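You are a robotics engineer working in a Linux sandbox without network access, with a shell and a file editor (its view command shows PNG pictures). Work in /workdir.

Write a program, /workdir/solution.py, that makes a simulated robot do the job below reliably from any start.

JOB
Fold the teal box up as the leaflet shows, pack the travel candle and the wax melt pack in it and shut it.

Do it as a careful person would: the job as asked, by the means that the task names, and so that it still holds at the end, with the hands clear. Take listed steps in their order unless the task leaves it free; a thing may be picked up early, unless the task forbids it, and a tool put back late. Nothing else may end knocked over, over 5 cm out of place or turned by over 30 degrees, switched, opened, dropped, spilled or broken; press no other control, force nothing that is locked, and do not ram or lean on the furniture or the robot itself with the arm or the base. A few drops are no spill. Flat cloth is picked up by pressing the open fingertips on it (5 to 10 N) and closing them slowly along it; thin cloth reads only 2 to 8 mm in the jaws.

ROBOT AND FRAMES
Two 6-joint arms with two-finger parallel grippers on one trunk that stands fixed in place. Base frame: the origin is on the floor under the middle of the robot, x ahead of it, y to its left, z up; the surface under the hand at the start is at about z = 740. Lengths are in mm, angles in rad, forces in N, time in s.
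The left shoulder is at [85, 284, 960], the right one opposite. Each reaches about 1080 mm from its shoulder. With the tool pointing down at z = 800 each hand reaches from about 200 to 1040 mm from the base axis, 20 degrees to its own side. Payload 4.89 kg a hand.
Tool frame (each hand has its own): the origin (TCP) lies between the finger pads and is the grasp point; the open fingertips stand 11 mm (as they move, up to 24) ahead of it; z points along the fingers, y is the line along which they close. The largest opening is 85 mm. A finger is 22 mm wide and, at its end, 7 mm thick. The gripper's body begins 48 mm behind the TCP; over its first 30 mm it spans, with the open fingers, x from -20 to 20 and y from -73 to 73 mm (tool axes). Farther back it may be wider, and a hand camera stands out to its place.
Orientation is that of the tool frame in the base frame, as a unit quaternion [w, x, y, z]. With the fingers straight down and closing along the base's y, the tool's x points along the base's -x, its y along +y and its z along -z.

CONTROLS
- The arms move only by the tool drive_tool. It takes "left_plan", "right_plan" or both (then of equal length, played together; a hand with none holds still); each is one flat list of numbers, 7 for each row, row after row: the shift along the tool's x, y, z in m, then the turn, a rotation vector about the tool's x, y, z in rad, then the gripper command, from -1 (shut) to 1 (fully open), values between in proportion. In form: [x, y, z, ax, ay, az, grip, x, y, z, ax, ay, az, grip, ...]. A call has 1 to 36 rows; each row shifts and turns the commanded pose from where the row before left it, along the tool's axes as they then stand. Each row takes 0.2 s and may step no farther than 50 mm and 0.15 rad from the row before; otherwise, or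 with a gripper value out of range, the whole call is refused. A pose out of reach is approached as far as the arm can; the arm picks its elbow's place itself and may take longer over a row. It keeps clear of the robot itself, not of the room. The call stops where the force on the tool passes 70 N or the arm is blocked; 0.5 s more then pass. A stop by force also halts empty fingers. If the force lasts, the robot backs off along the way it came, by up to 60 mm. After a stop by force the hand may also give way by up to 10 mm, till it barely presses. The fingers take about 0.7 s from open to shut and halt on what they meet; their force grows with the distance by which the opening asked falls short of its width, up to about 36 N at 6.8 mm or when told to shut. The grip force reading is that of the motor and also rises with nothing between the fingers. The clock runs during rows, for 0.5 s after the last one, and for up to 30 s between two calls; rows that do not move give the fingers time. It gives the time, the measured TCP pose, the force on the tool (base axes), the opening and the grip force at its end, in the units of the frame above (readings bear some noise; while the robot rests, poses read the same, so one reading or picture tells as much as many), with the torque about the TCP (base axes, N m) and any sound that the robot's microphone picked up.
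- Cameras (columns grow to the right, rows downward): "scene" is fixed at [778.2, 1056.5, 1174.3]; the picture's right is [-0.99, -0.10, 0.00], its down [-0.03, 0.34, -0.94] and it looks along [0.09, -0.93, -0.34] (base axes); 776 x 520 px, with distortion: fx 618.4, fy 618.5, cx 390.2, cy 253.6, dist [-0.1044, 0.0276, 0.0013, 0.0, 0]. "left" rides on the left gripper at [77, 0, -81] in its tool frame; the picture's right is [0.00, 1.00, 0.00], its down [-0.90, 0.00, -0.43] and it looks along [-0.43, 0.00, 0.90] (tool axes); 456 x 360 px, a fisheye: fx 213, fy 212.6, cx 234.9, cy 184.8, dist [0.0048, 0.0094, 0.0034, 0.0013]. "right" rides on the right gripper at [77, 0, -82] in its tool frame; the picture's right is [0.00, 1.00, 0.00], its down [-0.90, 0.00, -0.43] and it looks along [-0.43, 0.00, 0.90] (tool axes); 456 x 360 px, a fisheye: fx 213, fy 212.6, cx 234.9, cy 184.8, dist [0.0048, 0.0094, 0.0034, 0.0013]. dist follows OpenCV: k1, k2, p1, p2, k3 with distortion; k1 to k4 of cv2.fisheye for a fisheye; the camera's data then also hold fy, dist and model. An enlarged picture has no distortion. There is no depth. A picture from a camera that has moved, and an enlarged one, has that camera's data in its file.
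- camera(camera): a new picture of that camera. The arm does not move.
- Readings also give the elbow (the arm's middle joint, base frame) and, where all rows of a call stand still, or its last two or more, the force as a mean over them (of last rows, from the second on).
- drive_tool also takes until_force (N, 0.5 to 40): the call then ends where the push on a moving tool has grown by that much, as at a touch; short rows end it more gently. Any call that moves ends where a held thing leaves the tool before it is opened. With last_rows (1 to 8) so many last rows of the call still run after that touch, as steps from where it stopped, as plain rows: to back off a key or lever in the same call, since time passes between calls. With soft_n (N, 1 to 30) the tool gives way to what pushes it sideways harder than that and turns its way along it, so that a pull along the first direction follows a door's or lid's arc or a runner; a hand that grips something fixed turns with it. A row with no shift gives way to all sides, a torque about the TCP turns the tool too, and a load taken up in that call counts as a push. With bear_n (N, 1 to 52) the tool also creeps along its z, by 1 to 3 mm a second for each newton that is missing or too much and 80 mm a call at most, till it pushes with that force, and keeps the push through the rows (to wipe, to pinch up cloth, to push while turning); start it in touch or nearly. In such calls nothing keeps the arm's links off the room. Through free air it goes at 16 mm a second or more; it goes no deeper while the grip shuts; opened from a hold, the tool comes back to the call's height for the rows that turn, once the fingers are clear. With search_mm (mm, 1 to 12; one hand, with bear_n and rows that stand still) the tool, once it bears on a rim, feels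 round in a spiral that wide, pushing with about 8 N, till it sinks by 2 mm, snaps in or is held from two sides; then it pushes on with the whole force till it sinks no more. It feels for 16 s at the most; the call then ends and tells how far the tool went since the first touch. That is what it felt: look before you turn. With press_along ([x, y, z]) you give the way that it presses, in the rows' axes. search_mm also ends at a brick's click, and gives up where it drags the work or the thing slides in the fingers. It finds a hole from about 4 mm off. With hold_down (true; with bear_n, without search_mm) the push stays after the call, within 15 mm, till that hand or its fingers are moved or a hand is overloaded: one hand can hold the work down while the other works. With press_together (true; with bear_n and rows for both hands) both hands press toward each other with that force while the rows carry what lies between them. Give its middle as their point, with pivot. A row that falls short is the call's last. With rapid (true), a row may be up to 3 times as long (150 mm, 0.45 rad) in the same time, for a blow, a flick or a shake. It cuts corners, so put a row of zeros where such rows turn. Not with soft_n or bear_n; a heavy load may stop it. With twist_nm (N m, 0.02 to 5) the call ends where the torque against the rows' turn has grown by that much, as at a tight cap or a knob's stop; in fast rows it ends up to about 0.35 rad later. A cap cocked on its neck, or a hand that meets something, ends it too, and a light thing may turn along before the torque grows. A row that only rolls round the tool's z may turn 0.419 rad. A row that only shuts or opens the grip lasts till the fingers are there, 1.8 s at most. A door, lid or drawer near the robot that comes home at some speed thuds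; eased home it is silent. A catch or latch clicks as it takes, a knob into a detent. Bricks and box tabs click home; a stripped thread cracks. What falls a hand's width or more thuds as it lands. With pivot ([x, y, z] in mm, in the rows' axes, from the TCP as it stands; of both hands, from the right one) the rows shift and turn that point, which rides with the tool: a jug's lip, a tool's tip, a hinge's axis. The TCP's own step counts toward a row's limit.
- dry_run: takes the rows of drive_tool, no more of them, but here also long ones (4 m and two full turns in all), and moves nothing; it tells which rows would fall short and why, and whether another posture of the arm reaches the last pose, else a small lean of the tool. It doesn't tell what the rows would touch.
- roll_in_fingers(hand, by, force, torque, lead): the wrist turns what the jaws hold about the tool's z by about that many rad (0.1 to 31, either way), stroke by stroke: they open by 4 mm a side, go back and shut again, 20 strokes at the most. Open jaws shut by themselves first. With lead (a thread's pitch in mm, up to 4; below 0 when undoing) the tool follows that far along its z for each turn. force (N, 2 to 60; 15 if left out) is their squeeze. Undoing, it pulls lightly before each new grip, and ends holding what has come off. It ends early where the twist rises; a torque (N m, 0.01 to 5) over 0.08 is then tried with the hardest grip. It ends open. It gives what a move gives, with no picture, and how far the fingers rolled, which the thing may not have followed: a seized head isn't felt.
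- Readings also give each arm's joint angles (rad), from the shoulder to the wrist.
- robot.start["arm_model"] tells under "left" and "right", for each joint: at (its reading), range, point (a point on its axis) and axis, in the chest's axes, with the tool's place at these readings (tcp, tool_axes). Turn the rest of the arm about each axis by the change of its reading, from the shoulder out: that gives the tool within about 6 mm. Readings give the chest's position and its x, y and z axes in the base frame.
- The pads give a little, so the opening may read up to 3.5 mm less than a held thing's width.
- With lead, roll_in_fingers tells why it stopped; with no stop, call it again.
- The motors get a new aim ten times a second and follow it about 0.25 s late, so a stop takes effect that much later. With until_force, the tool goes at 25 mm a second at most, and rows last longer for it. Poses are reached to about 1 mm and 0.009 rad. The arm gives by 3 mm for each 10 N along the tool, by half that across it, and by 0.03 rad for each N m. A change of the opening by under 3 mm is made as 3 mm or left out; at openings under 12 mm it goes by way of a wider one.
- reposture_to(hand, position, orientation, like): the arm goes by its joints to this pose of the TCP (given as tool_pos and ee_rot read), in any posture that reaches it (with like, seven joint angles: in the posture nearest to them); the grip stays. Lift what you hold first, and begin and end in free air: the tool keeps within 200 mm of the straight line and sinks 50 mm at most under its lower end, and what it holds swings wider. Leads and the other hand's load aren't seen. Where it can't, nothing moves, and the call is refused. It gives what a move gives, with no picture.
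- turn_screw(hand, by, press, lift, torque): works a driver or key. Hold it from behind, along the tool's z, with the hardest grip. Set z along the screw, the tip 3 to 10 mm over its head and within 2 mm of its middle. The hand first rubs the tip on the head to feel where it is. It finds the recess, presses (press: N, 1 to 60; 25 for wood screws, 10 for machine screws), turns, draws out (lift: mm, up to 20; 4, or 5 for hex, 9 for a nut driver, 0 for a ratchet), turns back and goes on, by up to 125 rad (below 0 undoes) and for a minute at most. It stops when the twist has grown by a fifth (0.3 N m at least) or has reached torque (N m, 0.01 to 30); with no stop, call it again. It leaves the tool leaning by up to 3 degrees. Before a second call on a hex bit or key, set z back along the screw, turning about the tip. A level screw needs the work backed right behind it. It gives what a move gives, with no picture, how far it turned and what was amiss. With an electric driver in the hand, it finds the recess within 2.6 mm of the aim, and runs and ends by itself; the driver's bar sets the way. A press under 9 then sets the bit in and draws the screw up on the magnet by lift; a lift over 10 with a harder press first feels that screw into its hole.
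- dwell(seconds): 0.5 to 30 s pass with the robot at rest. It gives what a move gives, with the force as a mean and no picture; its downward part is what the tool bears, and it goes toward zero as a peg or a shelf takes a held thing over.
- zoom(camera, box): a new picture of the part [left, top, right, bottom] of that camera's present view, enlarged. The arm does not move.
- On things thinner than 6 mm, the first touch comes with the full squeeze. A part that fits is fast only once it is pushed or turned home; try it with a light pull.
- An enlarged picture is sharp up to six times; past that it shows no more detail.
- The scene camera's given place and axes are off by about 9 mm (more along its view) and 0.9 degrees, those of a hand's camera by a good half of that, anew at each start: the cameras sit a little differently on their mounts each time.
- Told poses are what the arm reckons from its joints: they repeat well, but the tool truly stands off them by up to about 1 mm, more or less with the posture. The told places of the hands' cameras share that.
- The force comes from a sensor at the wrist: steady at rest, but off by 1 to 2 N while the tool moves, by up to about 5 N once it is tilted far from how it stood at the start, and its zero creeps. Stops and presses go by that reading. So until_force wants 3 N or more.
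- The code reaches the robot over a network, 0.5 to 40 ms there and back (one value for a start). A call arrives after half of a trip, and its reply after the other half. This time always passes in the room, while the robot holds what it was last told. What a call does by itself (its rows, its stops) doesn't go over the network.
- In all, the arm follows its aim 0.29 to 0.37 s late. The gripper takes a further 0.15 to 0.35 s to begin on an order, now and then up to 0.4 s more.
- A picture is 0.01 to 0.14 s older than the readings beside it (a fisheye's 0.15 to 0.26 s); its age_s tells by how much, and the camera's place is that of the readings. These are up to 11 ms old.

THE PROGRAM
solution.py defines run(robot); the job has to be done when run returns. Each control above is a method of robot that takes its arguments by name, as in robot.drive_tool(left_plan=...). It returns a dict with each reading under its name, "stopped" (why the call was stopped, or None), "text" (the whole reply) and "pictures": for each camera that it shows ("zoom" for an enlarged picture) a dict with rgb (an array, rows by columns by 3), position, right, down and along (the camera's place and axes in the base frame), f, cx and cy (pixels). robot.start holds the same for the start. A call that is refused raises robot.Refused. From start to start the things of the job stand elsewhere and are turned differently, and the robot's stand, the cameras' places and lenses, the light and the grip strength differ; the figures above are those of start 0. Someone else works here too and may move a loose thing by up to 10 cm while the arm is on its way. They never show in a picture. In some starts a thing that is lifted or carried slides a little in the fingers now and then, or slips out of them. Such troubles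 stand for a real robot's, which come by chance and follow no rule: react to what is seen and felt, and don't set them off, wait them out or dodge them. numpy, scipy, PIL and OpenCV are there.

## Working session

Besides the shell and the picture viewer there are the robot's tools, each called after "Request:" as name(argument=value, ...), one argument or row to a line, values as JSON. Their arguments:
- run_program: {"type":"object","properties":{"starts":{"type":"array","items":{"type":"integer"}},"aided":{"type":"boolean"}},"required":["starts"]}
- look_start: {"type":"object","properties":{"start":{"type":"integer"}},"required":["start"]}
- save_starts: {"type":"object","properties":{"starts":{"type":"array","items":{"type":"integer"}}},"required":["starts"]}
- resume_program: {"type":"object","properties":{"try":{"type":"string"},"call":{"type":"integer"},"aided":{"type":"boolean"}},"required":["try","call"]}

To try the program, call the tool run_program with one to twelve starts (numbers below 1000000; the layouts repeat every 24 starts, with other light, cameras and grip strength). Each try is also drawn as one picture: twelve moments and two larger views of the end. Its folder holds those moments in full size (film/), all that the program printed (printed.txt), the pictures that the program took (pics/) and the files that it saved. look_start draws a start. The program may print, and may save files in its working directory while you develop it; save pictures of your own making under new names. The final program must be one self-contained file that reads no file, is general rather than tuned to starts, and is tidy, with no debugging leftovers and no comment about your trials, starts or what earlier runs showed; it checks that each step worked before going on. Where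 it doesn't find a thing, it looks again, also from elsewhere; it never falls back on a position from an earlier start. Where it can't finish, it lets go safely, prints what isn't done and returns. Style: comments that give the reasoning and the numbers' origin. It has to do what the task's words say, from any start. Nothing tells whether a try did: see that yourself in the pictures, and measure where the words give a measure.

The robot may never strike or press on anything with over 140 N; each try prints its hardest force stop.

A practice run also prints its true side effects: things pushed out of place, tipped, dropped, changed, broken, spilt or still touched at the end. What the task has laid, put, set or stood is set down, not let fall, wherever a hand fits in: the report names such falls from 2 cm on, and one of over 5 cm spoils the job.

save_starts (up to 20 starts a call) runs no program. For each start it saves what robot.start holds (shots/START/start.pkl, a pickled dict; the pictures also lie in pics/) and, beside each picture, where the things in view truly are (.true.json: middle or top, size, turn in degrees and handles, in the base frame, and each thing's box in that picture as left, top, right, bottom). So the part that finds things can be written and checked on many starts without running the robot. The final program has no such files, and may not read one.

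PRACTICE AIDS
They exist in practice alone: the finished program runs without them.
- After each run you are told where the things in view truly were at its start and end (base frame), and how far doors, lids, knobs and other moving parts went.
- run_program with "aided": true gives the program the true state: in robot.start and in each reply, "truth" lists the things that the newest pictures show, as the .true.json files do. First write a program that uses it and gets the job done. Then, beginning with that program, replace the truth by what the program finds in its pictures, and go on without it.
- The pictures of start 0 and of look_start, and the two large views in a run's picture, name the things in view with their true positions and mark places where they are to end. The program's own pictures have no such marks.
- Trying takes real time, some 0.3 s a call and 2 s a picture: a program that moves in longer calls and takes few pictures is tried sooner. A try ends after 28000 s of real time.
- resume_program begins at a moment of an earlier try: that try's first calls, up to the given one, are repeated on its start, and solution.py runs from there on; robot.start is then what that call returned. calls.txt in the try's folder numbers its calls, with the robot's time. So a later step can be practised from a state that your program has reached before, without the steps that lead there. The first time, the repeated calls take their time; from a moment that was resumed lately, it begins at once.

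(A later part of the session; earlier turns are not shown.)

```bash
cd /workdir; cat sol/a_geometry.py sol/b_vision.py
```

```text
"""Fold the teal mailer box, pack the candle and the wax melts in it and shut it.

A flat card gives the fingers no hold, so the blank is slid until the panels to be raised hang
over the table's near edge. One hand then holds the card down while the other lifts a panel from
below. The hand cameras fit a hinged model of the box before and after every fold.

Lengths are in mm, angles in degrees, forces in N. The box frame has its origin on the table under
the middle of the base, x along the front wall and y toward the lid.
"""
import contextlib
import itertools
import re
from collections import namedtuple

import cv2
import numpy as np
from scipy.optimize import least_squares
from scipy.spatial.transform import Rotation

TABLE = 740.0  # height of the table top, from the robot's description
CARD = 3.0     # thickness of the board; its creases hinge at half of that
HANDS = {"left": 1, "right": -1}  # sign of the base's y on each hand's own side


class Trouble(Exception):
    """A step has gone wrong, and has to be begun anew or given up."""


# ---------------------------------------------------------------- frames and tool poses

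def vec(*values):
    return np.array(values, float)


def heading(azimuth):
    return vec(np.cos(np.radians(azimuth)), np.sin(np.radians(azimuth)), 0)


def spin(axis, angle):
    return cv2.Rodrigues(np.radians(angle) * np.asarray(axis, float))[0]


def wrap(angle, period=360):
    return (angle + period / 2) % period - period / 2


X, Y, Z = np.eye(3)


def aim(camera, lean=0, toward=0):
    """Tool down with its camera toward one azimuth, and the wrist leaning toward another."""
    return spin(heading(toward + 90), lean) @ spin(Z, camera) @ np.diag([1.0, -1.0, -1.0])


def from_side(side, lean, back=0):
    """Tool leaning out over the box's left (-1) or right (1), and by `back` toward its lid.

    The camera faces inward, where it stays clear of the card and sees the whole box.
    """
    return spin(X, -back) @ aim(90 + 90 * side, lean, 90 - 90 * side)


def tip_ahead(width):
    """The fingers swing on 57.5 mm links: the tips lead the TCP by 11 mm open and 24 mm shut."""
    return np.sqrt(57.5 ** 2 - (width / 2 - 5.7) ** 2) - 33.1


class Pose(namedtuple("Pose", "tcp rot width")):
    def moved(self, shift):
        return self._replace(tcp=self.tcp + shift)

    def opened(self, width):
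        return self._replace(width=width)

    @property
    def tip(self):
        return self.tcp + self.rot[:, 2] * tip_ahead(self.width)


class Frame:
    """A place and a turn on the table top."""

    def __init__(self, x, y, yaw):
        self.origin, self.yaw, self.rot = vec(x, y, TABLE), yaw, spin(Z, yaw)

    @classmethod
    def through(cls, local, world, yaw):
        """The frame with this yaw that brings a point of its own to a point of the table."""
        return cls(*(world - spin(Z, yaw) @ local)[:2], yaw)

    def world(self, points):
        return np.asarray(points, float) @ self.rot.T + self.origin

    def local(self, points):
        return (points - self.origin) @ self.rot

    def pose(self, tip, rot, width=0.0):
        """The tool pose that puts the middle of the fingertips at a point of this frame."""
        rot = self.rot @ rot
        return Pose(self.world(tip) - rot[:, 2] * tip_ahead(width), rot, width)

    def shifted(self, pose, *shift):
        return pose.moved(self.rot @ vec(*shift))


BASE = Frame(0, 0, 0)


# ---------------------------------------------------------------- the box as hinged panels

Panel = namedtuple("Panel", "parent crease outward outline")


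def named(side, part):
    return ("left " if side < 0 else "right ") + part


def make_panels():
    """The flat blank, measured in enlarged pictures of it. Parents precede their children."""
    def strip(y0, half0, y1, half1):
        return [(half0, y0), (half1, y1), (-half1, y1), (-half0, y0)]

    panels = {
        "base": (None, (0, 0), (0, 1), strip(-64, 81.5, 64, 81.5)),
        "front wall": ("base", (0, -64), (0, -1), strip(-64, 82, -105.3, 82)),
        "wall top": ("front wall", (0, -105.3), (0, -1), strip(-105.3, 79, -112.1, 79)),
        "inner wall": ("wall top", (0, -112.1), (0, -1), strip(-112.1, 79, -152, 76)),
        "back wall": ("base", (0, 64), (0, 1), strip(64, 82, 105.3, 82)),
        "lid": ("back wall", (0, 105.3), (0, 1), strip(105.3, 78, 223.2, 78)),
        "lid flap": ("lid", (0, 223.2), (0, 1), strip(223.2, 72, 256, 60.5)),
    }
    for side in (-1, 1):
        wall = named(side, "side")
        for part, parent, crease, outward, outline in (
            ("side", "base", (81.5, 0), (1, 0), [(81.5, -61), (123, -61), (123, 61), (81.5, 61)]),
            ("front ear", wall, (103, -61), (0, -1),
             [(85, -61), (121.5, -61), (121.5, -93), (111, -113.5), (85, -113.5)]),
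            ("back ear", wall, (103, 61), (0, 1),
             [(85, 61), (121.5, 61), (121.5, 90), (112, 108.5), (85, 108.5)]),
            ("lid wing", "lid", (77, 165), (1, 0),
             [(77, 109), (80, 109), (90, 113.5), (100, 126), (110.5, 146), (110.5, 204), (77, 216.5)]),
            ("tab", "inner wall", (44, -152), (0, -1), [(27, -152), (61, -152), (58, -155), (30, -155)]),
        ):
            shape = (np.array(points) * (side, 1) for points in (crease, outward, outline))
            panels[named(side, part)] = (parent, *shape)
    return {name: Panel(parent, vec(*crease, CARD / 2), vec(*outward, 0), np.array(outline, float))
            for name, (parent, crease, outward, outline) in panels.items()}


PANELS = make_panels()
NAMES = list(PANELS)
BALANCE = vec(0, 50, 0)  # the flat blank's centre of area


def fold_up(angles):
    """For each panel, the rotation and shift that take its flat points into the box frame."""
    placed = {None: (np.eye(3), np.zeros(3))}
    for name, panel in PANELS.items():
        rot, shift = placed[panel.parent]
        if angles.get(name):
            hinge = spin((panel.outward[1], -panel.outward[0], 0), angles[name])
            rot, shift = rot @ hinge, shift + rot @ (panel.crease - hinge @ panel.crease)
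        placed[name] = rot, shift
    return placed


def carried_by(name):
    """A panel and all that hang on it."""
    return [name] + [n for child in NAMES if PANELS[child].parent == name for n in carried_by(child)]


def edges_of(name):
    """Start, end and outward normal of each edge of a panel, which is convex."""
    outline = PANELS[name].outline
    for a, b in zip(outline, np.roll(outline, -1, 0)):
        normal = vec(b[1] - a[1], a[0] - b[0]) / np.linalg.norm(b - a)
        yield a, b, normal * np.sign(normal @ (a - outline.mean(0)))


def finger_skin(both):
    """Points on the last 60 mm of both shut fingers, or of one finger, from its pad's tip."""
    heights = np.arange(60.0)
    half_x = np.interp(heights, [0, 37, 45], [11, 11, 19.5])
    half_y = np.interp(heights, [0, 2, 7, 14, 37, 45, 60], [5.5, 7.5, 9, 15, 17, 30, 42])
    ticks = np.linspace(-1, 1, 9)
    return np.array([(x * u, y * (v if both else (v + 1) / 2), -h)
                     for h, x, y in zip(heights, half_x, half_y) for u in ticks for v in ticks
                     if h == 0 or 1 in (abs(u), abs(v))])


SHUT_FINGERS, ONE_FINGER = finger_skin(True), finger_skin(False)


def bearing(name, angles, spot, rot, skin=SHUT_FINGERS):
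    """Where the tip is when the fingers lie against a panel's outer face, over a flat spot of it."""
    turn, shift = fold_up(angles)[name]
    points = skin @ (turn.T @ rot).T + vec(*spot, 0)
    over = np.all([(points[:, :2] - a) @ normal < 0 for a, _, normal in edges_of(name)], axis=0)
    return shift + turn @ vec(*spot, -points[over, 2].max())


Box = namedtuple("Box", "frame angles")


# ---------------------------------------------------------------- pictures

def gripper_hulls(width):
    """Convex pieces that enclose a gripper, in its tool frame: fingers and links, then the rest."""
    def block(*levels):
        return np.array([(x, y, z) for z, xs, ys in levels
                         for x in np.linspace(*xs, 4) for y in np.linspace(*ys, 4)])

    tip, hulls = tip_ahead(width), []
    for side in (-1, 1):
        pad, back = side * (width / 2 - 1), side * (width / 2 + 17)
        hulls.append(block((tip + 1, (-12, 12), (pad, back - side * 7)), (tip - 14, (-12, 12), (pad, back)),
                           (tip - 45, (-13, 13), (pad, back))))
        hulls.append(block((tip - 36, (-21, 21), (pad, back + side * 6)), (-55, (-21, 21), (0, side * 75)),
                           (-85, (-40, 40), (0, side * 75))))
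    return hulls, [block((-50, (-40, 40), (-45, 45)), (-300, (-66, 50), (-60, 60))),
                   block((-65, (60, 100), (-25, 25)), (-130, (30, 100), (-25, 25)))]


class View:
    """A hand camera's picture, with the error of that camera's mount taken out."""

    def __init__(self, picture, hand, poses, mount):
        self.hand, self.rgb = hand, picture["rgb"].astype(np.float32)
        self.told = vec(*picture["position"]), np.array([picture[k] for k in ("right", "down", "along")]).T
        self.focal, self.centre = vec(picture["f"], picture["fy"]), vec(picture["cx"], picture["cy"])
        self.bend = np.r_[picture["dist"][::-1], 1]
        self.remount(mount)
        # Green exceeds red by a third of their sum or more on the teal print, in light and shade,
        # and not at all on the table, the floor, the robot and the board's brown cut edges.
        red, green = np.moveaxis(cv2.GaussianBlur(self.rgb, (0, 0), 0.6)[..., :2], -1, 0)
        self.excess = green - red
        self.teal = np.clip((self.excess / (green + red + 8) - 0.07) / 0.2, 0, 1)
        self.clear = self.unhidden(poses)

    def remount(self, mount):
        """`mount` is the camera's shift (mm) and turn (degrees) in its own told axes."""
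        position, axes = self.told
        self.position, self.axes = position + axes @ mount[:3], axes @ spin(mount[3:], 1)

    def unhidden(self, poses):
        """1 within the lens's round field where no gripper is in the way, else 0."""
        clear = np.zeros(self.teal.shape, np.uint8)
        cv2.circle(clear, tuple(int(c) for c in self.centre), int(1.04 * self.focal[0]), 1, -1)
        for hand, pose in poses.items():
            fingers, rest = gripper_hulls(pose.width)
            for hull in fingers + ([] if hand == self.hand else rest):
                points = hull @ pose.rot.T + pose.tcp
                points = points[(points - self.position) @ self.axes[:, 2] > 0]
                if len(points):
                    cv2.fillConvexPoly(clear, cv2.convexHull(self.pixels(points).astype(np.int32)), 0)
        # The margin covers a mount that is still uncorrected: 5 mm at the fingers' 110 mm.
        return cv2.erode(clear, np.ones((11, 11), np.uint8), borderValue=0).astype(np.float32)

    def pixels(self, points):
        p = (points - self.position) @ self.axes
        radius = np.maximum(np.hypot(p[..., 0], p[..., 1]), 1e-9)
        theta = np.minimum(np.arctan2(radius, p[..., 2]), 1.5)
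        scale = theta * np.polyval(self.bend, theta ** 2) / radius
        return p[..., :2] * scale[..., None] * self.focal + self.centre

    def rays(self, pixels):
        p = (pixels - self.centre) / self.focal
        radius = np.maximum(np.hypot(p[:, 0], p[:, 1]), 1e-9)
        ticks = np.linspace(0, 1.5, 150)
        theta = np.interp(radius, ticks * np.polyval(self.bend, ticks ** 2), ticks)
        return np.c_[p * (np.sin(theta) / radius)[:, None], np.cos(theta)] @ self.axes.T


def sample(image, pixels):
    """An image's values at a table of pixel positions; 0 outside it."""
    return cv2.remap(image, pixels.astype(np.float32), None, cv2.INTER_LINEAR)


def from_above(view, xs, ys, height):
    """The colours on a level grid (x down the rows), and where they can be trusted."""
    x, y = np.meshgrid(xs, ys, indexing="ij")
    pixels = view.pixels(np.dstack([x, y, np.full_like(x, TABLE + height)]))
    return sample(view.rgb, pixels), sample(view.clear, pixels) > 0.99


def find_table_edge(views):
    """The x of the table's near edge, which runs along y: a step from grey floor to warm wood."""
    xs, scores = np.arange(400.0, 720.0), []
    for view in views:
        rgb, clear = from_above(view, xs, np.arange(-500.0, 500.0, 4), 0)
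        plain = clear & (rgb.min(-1) > 70) & (rgb[..., 0] > 0.85 * rgb[..., 1])
        shade = np.log(rgb + 5)
        steps = np.ma.array(shade[10:] - shade[:-10], mask=np.dstack([~(plain[10:] & plain[:-10])] * 3))
        step = np.ma.median(steps, axis=1).filled(0)
        score = abs(step.mean(1)) + 3 * (step[:, 0] - step[:, 2])
        scores.append(cv2.GaussianBlur(score[:, None], (0, 0), 2)[:, 0])
    # Lines on the floor shift from view to view; only the edge is a step in all of them.
    return xs[5 + np.min(scores, axis=0).argmax()]


# ---------------------------------------------------------------- the candle and the wax melts

Item = namedtuple("Item", "name width length height coloured")
CANDLE = Item("travel candle", 53, 53, 28, lambda r, g, b: (b > 1.35 * g + 5) & (r > 1.15 * g))
WAX = Item("wax melt pack", 42, 80, 22, lambda r, g, b: (g > 1.7 * b + 10) & (r > g) & (g > 0.68 * r))


def find_item(item, views):
    """The item's frame (x across its width) from the view that shows it best, or None."""
    cell, found = 1.5, []
    xs, ys = np.arange(430.0, 1200.0, cell), np.arange(-650.0, 650.0, cell)
    for view in views:
        # Seen at a slant, a block's outline is still centred on it at half its height.
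        rgb, clear = from_above(view, xs, ys, item.height / 2)
        mask = (item.coloured(*np.moveaxis(rgb, -1, 0)) & clear).astype(np.uint8)
        mask = cv2.morphologyEx(mask, cv2.MORPH_OPEN, np.ones((3, 3), np.uint8))
        # The wax pack's white label, 40 mm long, may cut its yellow in two.
        groups = cv2.connectedComponentsWithStats(cv2.dilate(mask, np.ones((31, 31), np.uint8)))
        for label in np.flatnonzero(groups[2][1:, cv2.CC_STAT_AREA] > 2000) + 1:
            cells = np.argwhere((groups[1] == label) & (mask > 0))
            middle, size, yaw = cv2.minAreaRect((cells * cell + (xs[0], ys[0])).astype(np.float32))
            slant = np.linalg.norm(middle - view.position[:2]) / (view.position[2] - TABLE)
            over = np.sort(size) - (item.width, item.length)
            if over.min() < -22 or over.max() > 12 + item.height * slant or len(cells) < 300:
                continue
            around = np.clip(cells[::5, None] + [(4, 4), (4, -4), (-4, 4), (-4, -4)], 0, np.subtract(mask.shape, 1))
            cut = not clear[around[..., 0], around[..., 1]].all()
            found.append((slant + 2 * cut, Frame(*middle, yaw + 90 * (size[0] > size[1]))))
    return min(found, key=lambda f: f[0])[1] if found else None


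# ---------------------------------------------------------------- fitting the box to pictures

def make_rims(spacing=5.0):
    """Points along both faces' outlines: their panels, flat places, tangents and outward normals."""
    rims = []
    for index, name in enumerate(NAMES):
        for a, b, normal in edges_of(name):
            count = int(np.linalg.norm(b - a) / spacing)
            for share, z in itertools.product((np.arange(count) + 0.5) / max(count, 1), (0, CARD)):
                rims.append((index, *(a + share * (b - a)), z, -normal[1], normal[0], 0, *normal, 0))
    rims = np.array(rims)
    return rims[:, 0].astype(int), rims[:, 1:4], rims[:, 4:7], rims[:, 7:]


def make_slabs():
    """Each panel as half spaces (normal, offset), and whether that face is printed or a cut edge."""
    slabs = []
    for name, panel in PANELS.items():
        creases = [p for p in PANELS.values() if p.parent == name] + [panel] * bool(panel.parent)
        faces = [(0, 0, 1, CARD, 1), (0, 0, -1, 0, 1)]
        for a, b, normal in edges_of(name):
            creased = any(abs((end - p.crease[:2]) @ p.outward[:2]).max() < 1.5
                          for p in creases for end in [np.array([a, b])])
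            faces.append((*normal, 0, normal @ a, creased and name != "inner wall"))
        slabs.append(faces + faces[:1] * (9 - len(faces)))
    slabs = np.array(slabs, float)
    return slabs[..., :3], slabs[..., 3], slabs[..., 4] > 0


RIM_PANEL, RIM_POINT, RIM_ALONG, RIM_OUT = make_rims()
SLAB_NORMAL, SLAB_OFFSET, SLAB_PRINTED = make_slabs()


def placed_in_base(box):
    placed = fold_up(box.angles)
    return (box.frame.rot @ np.array([placed[name][0] for name in NAMES]),
            box.frame.world([placed[name][1] for name in NAMES]))


def rim_points(placed, rims, offset=0):
    panel = RIM_PANEL[rims]
    return np.einsum("nij,nj->ni", placed[0][panel], RIM_POINT[rims] + offset) + placed[1][panel]


def shows_print(placed, view, pixels):
    """Whether the ray of each pixel first meets a printed face of the model."""
    normals = np.einsum("pij,pkj->pki", placed[0], SLAB_NORMAL)
    room = SLAB_OFFSET - np.einsum("pki,pi->pk", normals, view.position - placed[1])
    rate = np.tensordot(view.rays(pixels), normals, (1, 2)) + 1e-12
    distance = room / rate
    entries = np.where(rate < 0, distance, 0)
    entry = entries.max(2)
    entry[entry >= np.where(rate > 0, distance, np.inf).min(2)] = np.inf
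    rays, first = np.arange(len(pixels)), entry.argmin(1)
    return np.isfinite(entry[rays, first]) & SLAB_PRINTED[first, entries[rays, first].argmax(1)]


def visible_rims(box, view, names=NAMES):
    """The rim points at which this view should show teal ending, their pixels and outward normals."""
    placed = placed_in_base(box)
    rims = np.flatnonzero(np.isin(RIM_PANEL, [NAMES.index(name) for name in names]))
    pixels, along, out = (view.pixels(rim_points(placed, rims, d)) for d in (0, RIM_ALONG[rims], RIM_OUT[rims]))
    normals = (along - pixels)[:, ::-1] * (1, -1)
    normals *= (np.sign((normals * (out - pixels)).sum(1)) / np.linalg.norm(normals, axis=1))[:, None]
    keep = np.flatnonzero(sample(view.clear, pixels[None])[0] > 0.99)
    # The change must lie at this very rim, and be wide enough on both sides to show.
    for offset in (0.2, -0.2, 1.2, -1.5):
        keep = keep[shows_print(placed, view, pixels[keep] + offset * normals[keep]) == (offset < 0)]
    return rims[keep], pixels[keep], normals[keep]


def profiles(image, pixels, normals, offsets):
    if not len(pixels):
        return np.zeros((0, len(offsets)))
    return sample(image, pixels[:, None] + np.asarray(offsets)[:, None] * normals[:, None])


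def support(box, views, names=NAMES):
    """For each rim point that should show, how plainly teal ends there (0 to 1)."""
    drops = [profiles(view.teal, *visible_rims(box, view, names)[1:], [-2.5, -1.5, 0.7, 1.5]) for view in views]
    drops = np.concatenate(drops)
    return np.clip(drops[:, :2].max(1) - drops[:, 2:].min(1), 0, 1)


def match_rims(box, view, reach, names):
    """The visible rims that have an end of teal within `reach` pixels, and where that is."""
    rims, pixels, normals = visible_rims(box, view, names)
    offsets = np.arange(-reach - 2, reach + 2.1, 0.5)
    teal, excess, clear = (profiles(im, pixels, normals, offsets) for im in (view.teal, view.excess, view.clear))
    drop = (teal[:, :-8] - np.minimum(teal[:, 6:-2], teal[:, 8:])) * clear[:, 4:-4]
    slope = np.maximum(excess[:, 3:-5] - excess[:, 5:-3], 0)
    nearness = 1 - 0.5 * abs(offsets[4:-4]) / reach
    best = ((drop > 0.4) * slope * nearness).argmax(1)
    # The excess of green mixes linearly across a blurred edge, so its slope is centred on it.
    weight = slope ** 2 * (abs(np.arange(slope.shape[1]) - best[:, None]) <= 3) + 1e-9
    found = pixels + normals * (weight @ offsets[4:-4] / weight.sum(1))[:, None]
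    good = drop[np.arange(len(rims)), best] > 0.4
    return rims[good], found[good], normals[good]


def fit_box(box, views, hinges=(), mounts=None, reaches=(7, 4, 2.5), names=NAMES):
    """Move the model, turn the named hinges and, if given, correct the mounts, to match the rims."""
    hands = list(mounts or ())
    start = np.r_[box.frame.origin[:2], box.frame.yaw, [box.angles[name] for name in hinges],
                  np.ravel([mounts[hand] for hand in hands])]
    # What the pictures leave open stays near its start: these are the errors to be expected.
    spread = np.r_[15, 15, 8, [8] * len(hinges), ([5] * 3 + [0.6] * 3) * len(hands)]

    def apply(values):
        for hand, mount in zip(hands, values[3 + len(hinges):].reshape(-1, 6)):
            mounts[hand] = mount
        for view in views if hands else ():
            view.remount(mounts[view.hand])
        return Box(Frame(*values[:3]), {**box.angles, **dict(zip(hinges, values[3:]))})

    def misfit(values, matches):
        placed = placed_in_base(apply(values))
        gaps = [((view.pixels(rim_points(placed, rims)) - found) * normals).sum(1)
                for view, (rims, found, normals) in zip(views, matches)]
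        return np.concatenate(gaps + [(values - start) / spread])

    values = start
    for reach in reaches:
        matches = [match_rims(apply(values), view, reach, names) for view in views]
        values = least_squares(misfit, values, args=(matches,), loss="cauchy", f_scale=reach / 4,
                               x_scale=spread, max_nfev=12).x
    return apply(values)


def search_box(box, views, span, turn):
    """The pose, within +-span mm and +-turn degrees, with teal inside its outline and none outside."""
    placed, rims = placed_in_base(box), np.arange(0, len(RIM_PANEL), 7)
    probes = []
    for view in views:
        inner, outer = (rim_points(placed, rims, d * RIM_OUT[rims]) for d in (-8, 8))
        rim = ~shows_print(placed, view, view.pixels(outer)) & shows_print(placed, view, view.pixels(inner))
        points = box.frame.local(np.r_[inner[rim], outer[rim]]) - BALANCE
        # What is hidden or beyond the picture speaks neither for a pose nor against it.
        probes.append((view, points.T, np.repeat([1, -1], rim.sum()), (view.teal - 0.5) * view.clear))

    def scores(poses):
        cos, sin = np.cos(np.radians(poses[:, 2:])), np.sin(np.radians(poses[:, 2:]))
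        total = np.zeros(len(poses))
        for view, (x, y, z), sign, evidence in probes:
            world = [poses[:, :1] + cos * x - sin * y, poses[:, 1:2] + sin * x + cos * y, TABLE + z + 0 * cos]
            total += sample(evidence, view.pixels(np.dstack(world))) @ sign if len(sign) else 0
        return total

    def grid(*counts):
        return np.array(list(itertools.product(*(range(-n, n + 1) for n in counts))))

    step = vec(20, 20, 10)
    poses = vec(*box.frame.world(BALANCE)[:2], box.frame.yaw) + step * grid(span // 20, span // 20, turn // 10)
    # Many poses stay in the race at first, as the blank turned end for end fits nearly as well.
    for kept in (100, 40, 10, 3):
        best = poses[np.argsort(-np.concatenate([scores(part) for part in np.array_split(poses, 16)]))[:kept]]
        step = step / 2
        poses = np.unique((best[:, None] + step * grid(1, 1, 1)).reshape(-1, 3), axis=0)
    x, y, yaw = poses[scores(poses).argmax()]
    return Box(Frame.through(BALANCE, vec(x, y, 0), yaw), box.angles)


def scan_hinge(box, views, name, low, high):
    """The box with one hinge at the angle, from low to high, that the pictures bear out best."""
    trials = [Box(box.frame, {**box.angles, name: angle}) for angle in np.arange(low, high + 1, 3.0)]
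    return max(trials, key=lambda trial: (support(trial, views, carried_by(name)) - 0.35).sum())
```

```bash
cd /workdir; cat sol/c_arms.py
```

```text
# ---------------------------------------------------------------- driving the arms

class Slipped(Exception):
    """What a hand carried has left its fingers."""


class Arms:
    """Turns absolute tool poses into the relative rows that the robot takes."""

    def __init__(self, robot):
        self.robot, self.last, self.clicks = robot, robot.start, 0
        self.sent = {hand: self.measured(hand) for hand in HANDS}

    def measured(self, hand):
        w, x, y, z = self.last[hand + "_ee_rot"]
        return Pose(vec(*self.last[hand + "_tool_pos"]), Rotation.from_quat([x, y, z, w]).as_matrix(),
                    min(85.0, self.last[hand + "_grip_width"]))

    def resync(self, *hands):
        """Count on from where the tool is: stops and presses shift the commanded pose."""
        for hand in hands:
            self.sent[hand] = self.measured(hand).opened(self.sent[hand].width)

    def take(self, reply):
        self.last = reply
        self.clicks += str(reply.get("heard")).count("click")

    def plans(self, paths):
        plans = {}
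        for hand, path in paths.items():
            rows = [(*(a.rot.T @ (b.tcp - a.tcp) / 1000), *Rotation.from_matrix(a.rot.T @ b.rot).as_rotvec(),
                     b.width / 42.5 - 1) for a, b in zip([self.sent[hand], *path], path)]
            plans[hand + "_plan"] = np.ravel(rows).tolist()
        return plans

    def can(self, paths):
        """Whether the arms reach all along these paths without meeting the robot."""
        try:
            return "fall short" not in self.robot.dry_run(**self.plans(paths))["text"]
        except self.robot.Refused:
            return False

    def divided(self, paths, step):
        """The paths cut into rows of at most `step` mm and 0.13 rad (0.15 are allowed), in time with each other."""
        rows = {hand: [self.sent[hand]] for hand in paths}
        for i in range(max(map(len, paths.values()))):
            legs = {hand: (rows[hand][-1], path[min(i, len(path) - 1)]) for hand, path in paths.items()}
            turns = {hand: Rotation.from_matrix(a.rot.T @ b.rot).as_rotvec() for hand, (a, b) in legs.items()}
            count = int(1 + max(max(np.linalg.norm(b.tcp - a.tcp) / step, np.linalg.norm(turns[hand]) / 0.13)
                                for hand, (a, b) in legs.items()))
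            for (hand, (a, b)), k in itertools.product(legs.items(), np.arange(1, count + 1) / count):
                rows[hand].append(Pose(a.tcp + k * (b.tcp - a.tcp), a.rot @ cv2.Rodrigues(k * turns[hand])[0], b.width))
        return {hand: path[1:] for hand, path in rows.items()}

    def move(self, paths, step=30.0, rest=0, laden=False, **options):
        """Drive along the paths, then stand for `rest` rows. False if a feeling move met something."""
        rows = {hand: path + path[-1:] * rest for hand, path in self.divided(paths, step).items()}
        while any(rows.values()):
            batch = {hand: path[:36] for hand, path in rows.items()}
            self.take(self.robot.drive_tool(**self.plans(batch), **options))
            self.sent.update({hand: path[-1] for hand, path in batch.items()})
            rows = {hand: path[36:] for hand, path in rows.items()}
            why = self.last["stopped"] or " ".join(str(v) for k, v in self.last.items() if "reach" in k)
            if not why:
                continue
            self.resync(*paths)
            if "as was asked" in why:
                return False
            if "left the tool" not in why:
                raise Trouble("an arm was stopped: " + why)
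            if laden:
                raise Slipped
            # Shut fingers that lift off the card can be taken for having lost it: drive on.
            done = int(re.search(r"row (\d+)", why).group(1)) - 1
            rows = self.divided({hand: batch[hand][done:] + rows[hand] for hand in paths}, step)
        return True

    def go(self, hand, *path, **options):
        return self.move({hand: path}, **options)

    def travel(self, paths, **options):
        """A move through free air. Two still rows let the arms and the cameras' lag catch up."""
        self.move(paths, rest=2, **options)
        self.resync(*paths)

    def feel(self, hand, *path, step=5.0, **options):
        """Move until something is met, and tell whether it was. 5 N is clear of the sensor's drift."""
        return not self.go(hand, *path, step=step, until_force=5, **options)

    def bear(self, hand, force):
        """Push straight down with this force, and keep it up until the hand is next moved."""
        pose = self.sent[hand]
        self.take(self.robot.drive_tool(**self.plans({hand: [pose] * 6}), bear_n=force, hold_down=True,
                                        press_along=(-pose.rot[2]).tolist()))
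        self.resync(hand)

    def wait(self, seconds):
        self.take(self.robot.dwell(seconds=seconds))

    def width(self, hand):
        return self.last[hand + "_grip_width"]

    def raised(self, hand, height):
        """The hand's pose, lifted if need be until its tip is this far over the table."""
        pose = self.sent[hand]
        return pose.moved(Z * max(0, TABLE + height - pose.tip[2]))
```

```bash
cd /workdir; sed -n 1,330p sol/d_job.py
```

```text
# ---------------------------------------------------------------- knowing where things are

class Bench:
    """What the robot knows of the table, the box and the goods, and how it looks for them."""

    def __init__(self, robot):
        self.robot, self.arms = robot, Arms(robot)
        self.mounts = {hand: np.zeros(6) for hand in HANDS}
        self.box, self.edge, self.places = None, None, {}
        self.loose = set()  # hinges that have been bent and that nothing holds yet

    @property
    def frame(self):
        return self.box.frame

    def expect(self, angles):
        self.box = Box(self.frame, {**self.box.angles, **angles})

    def hand_on(self, side):
        """The hand that stands by this side of the box."""
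        return "right" if side * self.frame.rot[1, 0] < 0 else "left"

    def views(self, *hands):
        poses = {hand: self.arms.measured(hand) for hand in HANDS}
        return [View(self.robot.camera(camera=hand)["pictures"][hand], hand, poses, self.mounts[hand])
                for hand in hands or HANDS]

    def overview(self, shift=0):
        """Six pictures of the whole table, taken 250 mm up with the cameras turned three ways."""
        self.arms.move({hand: [self.arms.raised(hand, 250)] for hand in HANDS})
        views = []
        for x, y, roll, lean in ((740, 250, -70, 0), (760, 230, 90, 15), (640, 200, 0, 0)):
            self.arms.travel({hand: [BASE.pose((x + shift, side * y, 250), aim(180 + side * roll, lean, side * 90))]
                              for hand, side in HANDS.items()}, step=40)
            views += self.views()
        return views

    def survey(self):
        """Find the blank, the table's edge and the goods.

        The blank's outline is known and lies level, so seen with the cameras turned every way it
        also shows how each camera sits on its mount.
        """
        for shift in (0, -70):
            views, mounts = self.overview(shift), dict(self.mounts)
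            box = search_box(Box(Frame(760, -50, 0), dict.fromkeys(NAMES, 0.0)), views[-3:], 300, 180)
            box = fit_box(box, views, mounts=mounts, reaches=(14, 8, 4, 2.5))
            if agrees(box, views):
                self.box, self.mounts, self.edge = box, mounts, find_table_edge(views)
                self.places = {item: find_item(item, views) for item in (CANDLE, WAX)}
                return
        raise Trouble("the flat box was not found")

    def fitted(self, box, views, scan):
        for name, (low, high) in scan.items():
            box = scan_hinge(box, views, name, low, high)
        return fit_box(box, views, sorted(self.loose))

    def locate(self, scan=None):
        """Bring the box's pose and hinge angles up to date; `scan` gives ranges for doubtful ones."""
        views = self.views()
        for span, turn in ((0, 0), (120, 40), (300, 180)):
            if span > 120:
                views = self.overview()
            box = search_box(self.box, views[-3:], span, turn) if span else fit_box(self.box, views)
            box = self.fitted(fit_box(box, views) if span else box, views, scan or {})
            if agrees(box, views):
                self.box = box
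                return views
        raise Trouble("the box is not to be seen in the shape it should have")

    def find(self, item):
        """Look over the whole table for an item."""
        for shift in (0, 70):
            self.places[item] = find_item(item, self.overview(shift))
            if self.places[item]:
                return
        raise Trouble(f"the {item.name} was not found")

    def rest(self, *hands):
        """Hands up and out to the sides, clear of the lid's sweep and of each other."""
        self.arms.travel({hand: [self.arms.raised(hand, 150),
                                 BASE.pose((self.edge + 60, HANDS[hand] * 330, 200), aim(180))]
                          for hand in hands or HANDS}, step=40)

    def let_go(self):
        """Open on whatever is pinched and draw out along the fingers, the hand that presses last."""
        arms = self.arms
        arms.resync(*HANDS)
        for hand in sorted(HANDS, key=lambda h: arms.last[h + "_ft_force"][2]):
            pose = arms.sent[hand]
            if arms.width(hand) > pose.width + 2:
                pose = pose.opened(min(85, arms.width(hand) + 12))
                arms.go(hand, pose, rest=4)
            if pose.tip[2] < TABLE + 140:
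                arms.go(hand, pose.moved(12 * Z), pose.moved(12 * Z - 60 * pose.rot[:, 2]), step=12)
        self.rest()

    def take_stock(self):
        """After a mishap, look afresh at the box and at every hinge that is free to turn."""
        if self.box:
            self.locate({name: (-60 if "ear" in name else -9, 120) for name in NAMES if name in self.loose})


def agrees(box, views, least=60):
    """Whether teal ends at most of the model's rims. A wrong pose gets under half of them."""
    seen = support(box, views) > 0.4
    return len(seen) > least and seen.mean() > 0.6


# ---------------------------------------------------------------- moving the goods

class Porter(Bench):
    def grasp_for(self, item):
        """The most upright grasp in reach. Leaning toward the shoulder gains up to 170 mm."""
        place = self.places[item]
        x, y = place.origin[:2]
        floor = CARD * (abs(self.frame.local(place.origin)[:2]) < (80, 62)).all()
        for lean, hand in itertools.product((0, 15, 28, 38, 45), sorted(HANDS, key=lambda h: -HANDS[h] * y)):
            home = np.degrees(np.arctan2(HANDS[hand] * 350 - y, 70 - x)) % 360
            square = home if item is CANDLE and not floor else home + wrap(place.yaw + 90 - home, 180)
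            # Closing jaws turn the wax pack square to them from 35 degrees askew.
            for skew in (0, 20, 35) if lean and item is WAX else (0,):
                camera = square - np.clip(square - home, -skew, skew)
                height = floor + 6 + 11 * np.sin(np.radians(lean))  # the lower corner of a 22 mm finger
                grasp = BASE.pose((x, y, height), aim(camera, lean, camera), item.width)
                grasp = grasp.opened(85 if skew else item.width + (10 if floor else 24))
                if self.arms.can({hand: [grasp.moved(120 * Z), grasp.moved(-10 * heading(home))]}):
                    return hand, grasp
        raise Trouble(f"the {item.name} is out of reach")

    def pick(self, item):
        """Shut a hand on the item where it lies, and return that hand."""
        for _ in range(6):
            if not self.places[item]:
                self.find(item)
                self.rest()
            hand, grasp = self.grasp_for(item)
            self.arms.travel({hand: [self.arms.raised(hand, 130), grasp.moved(120 * Z)]}, step=40)
            # It may have been moved while the arm was on its way.
            before, self.places[item] = self.places[item], find_item(item, self.views(hand))
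            now = self.places[item]
            if now and np.linalg.norm(now.origin - before.origin) < 15 and (
                    item is CANDLE or abs(wrap(now.yaw - before.yaw, 180)) < 8):
                grasp = grasp.moved(now.origin - before.origin)
                self.arms.go(hand, grasp.moved(45 * Z))
                if not self.arms.feel(hand, grasp):
                    # 4 mm under its width is a firm hold short of the full squeeze.
                    self.arms.go(hand, grasp.opened(item.width - 4), rest=5)
                    if abs(self.arms.width(hand) - item.width) < 2.8:
                        return hand
                    self.arms.go(hand, grasp, rest=4)
            self.rest(hand)
        raise Trouble(f"the {item.name} could not be grasped")

    def fetch(self, item, target, clearance):
        """Carry an item to `target(hand)`, a tool pose, and set it down; then look where it is."""
        hand = self.pick(item)
        grasp, goal = self.arms.sent[hand], target(hand)
        try:
            self.arms.go(hand, grasp.moved(clearance * Z), goal.moved(clearance * Z), step=20, laden=True)
            self.arms.resync(hand)
            self.arms.feel(hand, goal.moved(-8 * Z), laden=True)
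            if self.arms.sent[hand].tcp[2] > goal.tcp[2] + 18:
                # It stands on something: take it back to where it was.
                self.arms.go(hand, goal.moved(clearance * Z), grasp.moved(clearance * Z), step=20, laden=True)
                self.arms.feel(hand, grasp.moved(-8 * Z), laden=True)
        except Slipped:
            self.arms.wait(2)
        down = self.arms.sent[hand].opened(item.width + 8)
        self.arms.go(hand, down, rest=4)
        self.arms.travel({hand: [down.moved(130 * Z)]})
        self.places[item] = find_item(item, self.views(hand))
        self.rest(hand)

    def park(self, item):
        """Set an item beside the work, where an upright hand reaches it and the blank will not."""
        rim = rim_points(placed_in_base(self.box), np.arange(0, len(RIM_PANEL), 5))
        hub = vec(self.edge + HUB, 0, TABLE)
        turning = [hub + 215 * heading(a) for a in range(0, 360, 15)]  # the blank's farthest corner
        swept = cv2.convexHull(np.r_[rim, turning][:, :2].astype(np.float32))

        def aside(x, y, margin=0):
            return (cv2.pointPolygonTest(swept, (float(x), float(y)), True) < -65 - margin and abs(y) > 305 + margin
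                    and self.edge + 45 < x < 860 - 0.5 * abs(abs(y) - 400))

        def target(hand):
            held, others = self.arms.sent[hand], [p.origin[:2] for i, p in self.places.items() if p and i is not item]
            for y, ahead in itertools.product((340, 400, 460, 520), (110, 190)):
                spot = vec(self.edge + ahead, HANDS[hand] * y)
                goal = held.moved(vec(*(spot - self.places[item].origin[:2]), 0))
                if (aside(*spot, 15) and all(np.linalg.norm(spot - other) > 135 for other in others)
                        and self.arms.can({hand: [held.moved(40 * Z), goal.moved(40 * Z), goal]})):
                    return goal
            raise Trouble(f"there is no room to put the {item.name} aside")

        for _ in range(4):
            if not self.places[item]:
                self.find(item)
                self.rest()
            if aside(*self.places[item].origin[:2]):
                return
            # The other item is 28 mm high at most, the walls 44 mm.
            self.fetch(item, target, 58 if self.box.angles["front wall"] else 40)
        raise Trouble(f"the {item.name} could not be put aside")

    def clear_the_way(self):
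        self.rest()
        # The nearer one first: the camera of a leaning hand hangs low on the robot's side.
        for item in sorted(self.places, key=lambda i: self.places[i].origin[0] if self.places[i] else np.inf):
            self.park(item)

    def packed(self, item):
        """Whether an item lies on the base, clear of where the lid's wings and flap will come in."""
        place = self.places[item]
        if not place:
            return False
        corners = [place.world((x * item.width / 2, y * item.length / 2, 0)) for x in (-1, 1) for y in (-1, 1)]
        if item is CANDLE:
            corners = [place.origin + item.width / 2 * heading(self.frame.yaw + a) for a in range(0, 360, 90)]
        return (abs(self.frame.local(np.array(corners))[:, :2] - (0, 4)) < (70, 51)).all()

    def pack(self, item, other):
        """The candle goes to one side, the wax pack lengthwise to the other, with a finger's room between."""
        def target(hand):
            held = self.arms.sent[hand]
            side = 1 if self.hand_on(1) == hand else -1
            if self.packed(other):
                side = -np.sign(self.frame.local(self.places[other].origin)[0])
            # The candle is held front to back, the wax pack from side to side.
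            x, camera = (38, 180 + 90 * HANDS[hand] - self.frame.yaw) if item is CANDLE else (34, 90)
            height = CARD + held.tcp[2] + tip_ahead(item.width) - TABLE
            return self.frame.pose((side * x, 4, height), aim(camera), item.width).opened(held.width)

        for _ in range(4):
            if self.packed(item):
                return
            self.park(item)
            self.fetch(item, target, 58)  # the walls are 44 mm high
        raise Trouble(f"the {item.name} could not be packed")


# ---------------------------------------------------------------- moving the box

HUB = 100  # the blank is turned with its centre this far in from the table's edge
# Middles of small panels: the table's friction under them acts close to the finger, and so
# hardly resists turning.
PRESS_SPOTS = {named(side, part): vec(side * x, y, 0) for side in (-1, 1)
               for part, x, y in (("front ear", 102, -84), ("back ear", 102, 83), ("lid wing", 92, 170))}
PRESS_SPOTS.update({"inner wall": vec(0, -132, 0), "lid flap": vec(0, 238, 0)})


def between(start, end, centre, count):
    """Frames from one to another, with the point `centre` of the box going straight."""
    a, b = start.world(centre), end.world(centre)
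    return [Frame.through(centre, a + k * (b - a), start.yaw + k * (end.yaw - start.yaw))
            for k in np.arange(1, count + 1) / count]


class Mover(Porter):
    def off_goal(self, goal):
        """How far the box is from a goal; along the table's edge it matters a quarter as much."""
        marks = [(x, y, 0) for x in (-124, 124) for y in (0, 150)]
        return abs((self.frame.world(marks) - goal.world(marks)) * (1, 0.25, 0)).max()

    def strokes(self, goal):
        """Ways to slide the blank under two fingers, those that get farthest first."""
        start, turn = self.frame, wrap(goal.yaw - self.frame.yaw)
        goal = Frame(*goal.origin[:2], start.yaw + turn)
        hub = [Frame.through(BALANCE, vec(self.edge + HUB, 0, 0), start.yaw + np.clip(turn, -most, most))
               for most in (0, 90, 70, 50, 30)]
        routes = [route for route, most in (([goal], 25), ([hub[0], hub[1], goal], 90)) if abs(turn) < most]
        routes += [[hub[0], stop] for stop in hub[1:]] + [hub[:1]]
        flat = [spot for name, spot in PRESS_SPOTS.items() if not {name, PANELS[name].parent} & self.loose]
        for route in routes:
            frames = [start] + [f for a, b in zip([start] + route, route) for f in between(a, b, BALANCE, 4)]
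            options = []
            for pair in itertools.permutations(flat, 2):
                left, right = (np.array([frame.world(spot) for frame in frames]) for spot in pair)
                apart = (left - right)[:, 1].min()
                # Both fingers stay over the table, and the grippers, 146 mm wide, off each other.
                if apart > 125 and np.r_[left, right][:, 0].min() > self.edge + 22:
                    options.append((min(apart, 190) - 0.2 * np.linalg.norm(pair[0] - pair[1]), pair))
            for _, pair in sorted(options, key=lambda option: -option[0])[:4]:
                middle = (start.yaw + frames[-1].yaw) / 2
                yield frames[-1], {hand: [frame.pose(spot + CARD * Z, aim(180 - middle, 14, side * 90 - middle))
                                          for frame in frames] for (hand, side), spot in zip(HANDS.items(), pair)}

    def slide(self, goal, tolerance):
        """Bring the blank to a goal. The fingers slip by about a tenth, so look and repeat."""
        arms = self.arms
        for _ in range(10):
            if self.off_goal(goal) < tolerance:
                return
            end, paths = next(((end, paths) for end, paths in self.strokes(goal) if arms.can(
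                {hand: [path[0].moved(110 * Z)] + path[::2] for hand, path in paths.items()})), (None, None))
            if not paths:
                break
            arms.travel({hand: [arms.raised(hand, 110), path[0].moved(110 * Z)] for hand, path in paths.items()})
            before = self.frame
            self.locate()
            if self.off_goal(before) > 8:
                continue
            arms.travel({hand: [path[0].moved(12 * Z)] for hand, path in paths.items()})
            sunk = {}
            for hand, path in paths.items():
                arms.feel(hand, path[0].moved(-6 * Z), step=4)
                sunk[hand] = (arms.sent[hand].tcp - path[0].tcp)[2]
                arms.go(hand, arms.sent[hand].moved(2 * Z))
            # 2 mm past the touch, each finger presses with about 8 N.
            paths = {hand: [pose.moved((sunk[hand] - 2) * Z) for pose in path] for hand, path in paths.items()}
            arms.move({hand: path[:1] * 2 + path for hand, path in paths.items()}, step=8)
            arms.travel({hand: [arms.raised(hand, 20), arms.raised(hand, 130)] for hand in HANDS})
            self.box = Box(end, self.box.angles)
            self.locate()
        raise Trouble("the blank could not be slid to the table's edge")

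    def drag(self, goal, centre=vec(0, 0, 0)):
        """Take the box by its double front wall and slide it to a goal, turning clockwise if far."""
        self.rest()
        self.locate()
        arms, turn = self.arms, wrap(goal.yaw - self.frame.yaw + 90) - 90
        # Of the two ways to face, the camera takes the one that keeps it on the robot's side.
        grip, rot = vec(4, -60.6, 22), aim(0 if abs(wrap(self.frame.yaw + turn / 2)) > 90 else 180)
        start, goal = self.frame, Frame(*goal.origin[:2], self.frame.yaw + turn)
        arms.travel({"left": [start.pose(grip + 160 * Z, rot, 28), start.pose(grip + 35 * Z, rot, 28)]})
        if not arms.feel("left", start.pose(grip, rot, 28)):
            arms.go("left", start.pose(grip, rot, 0), rest=4)
```

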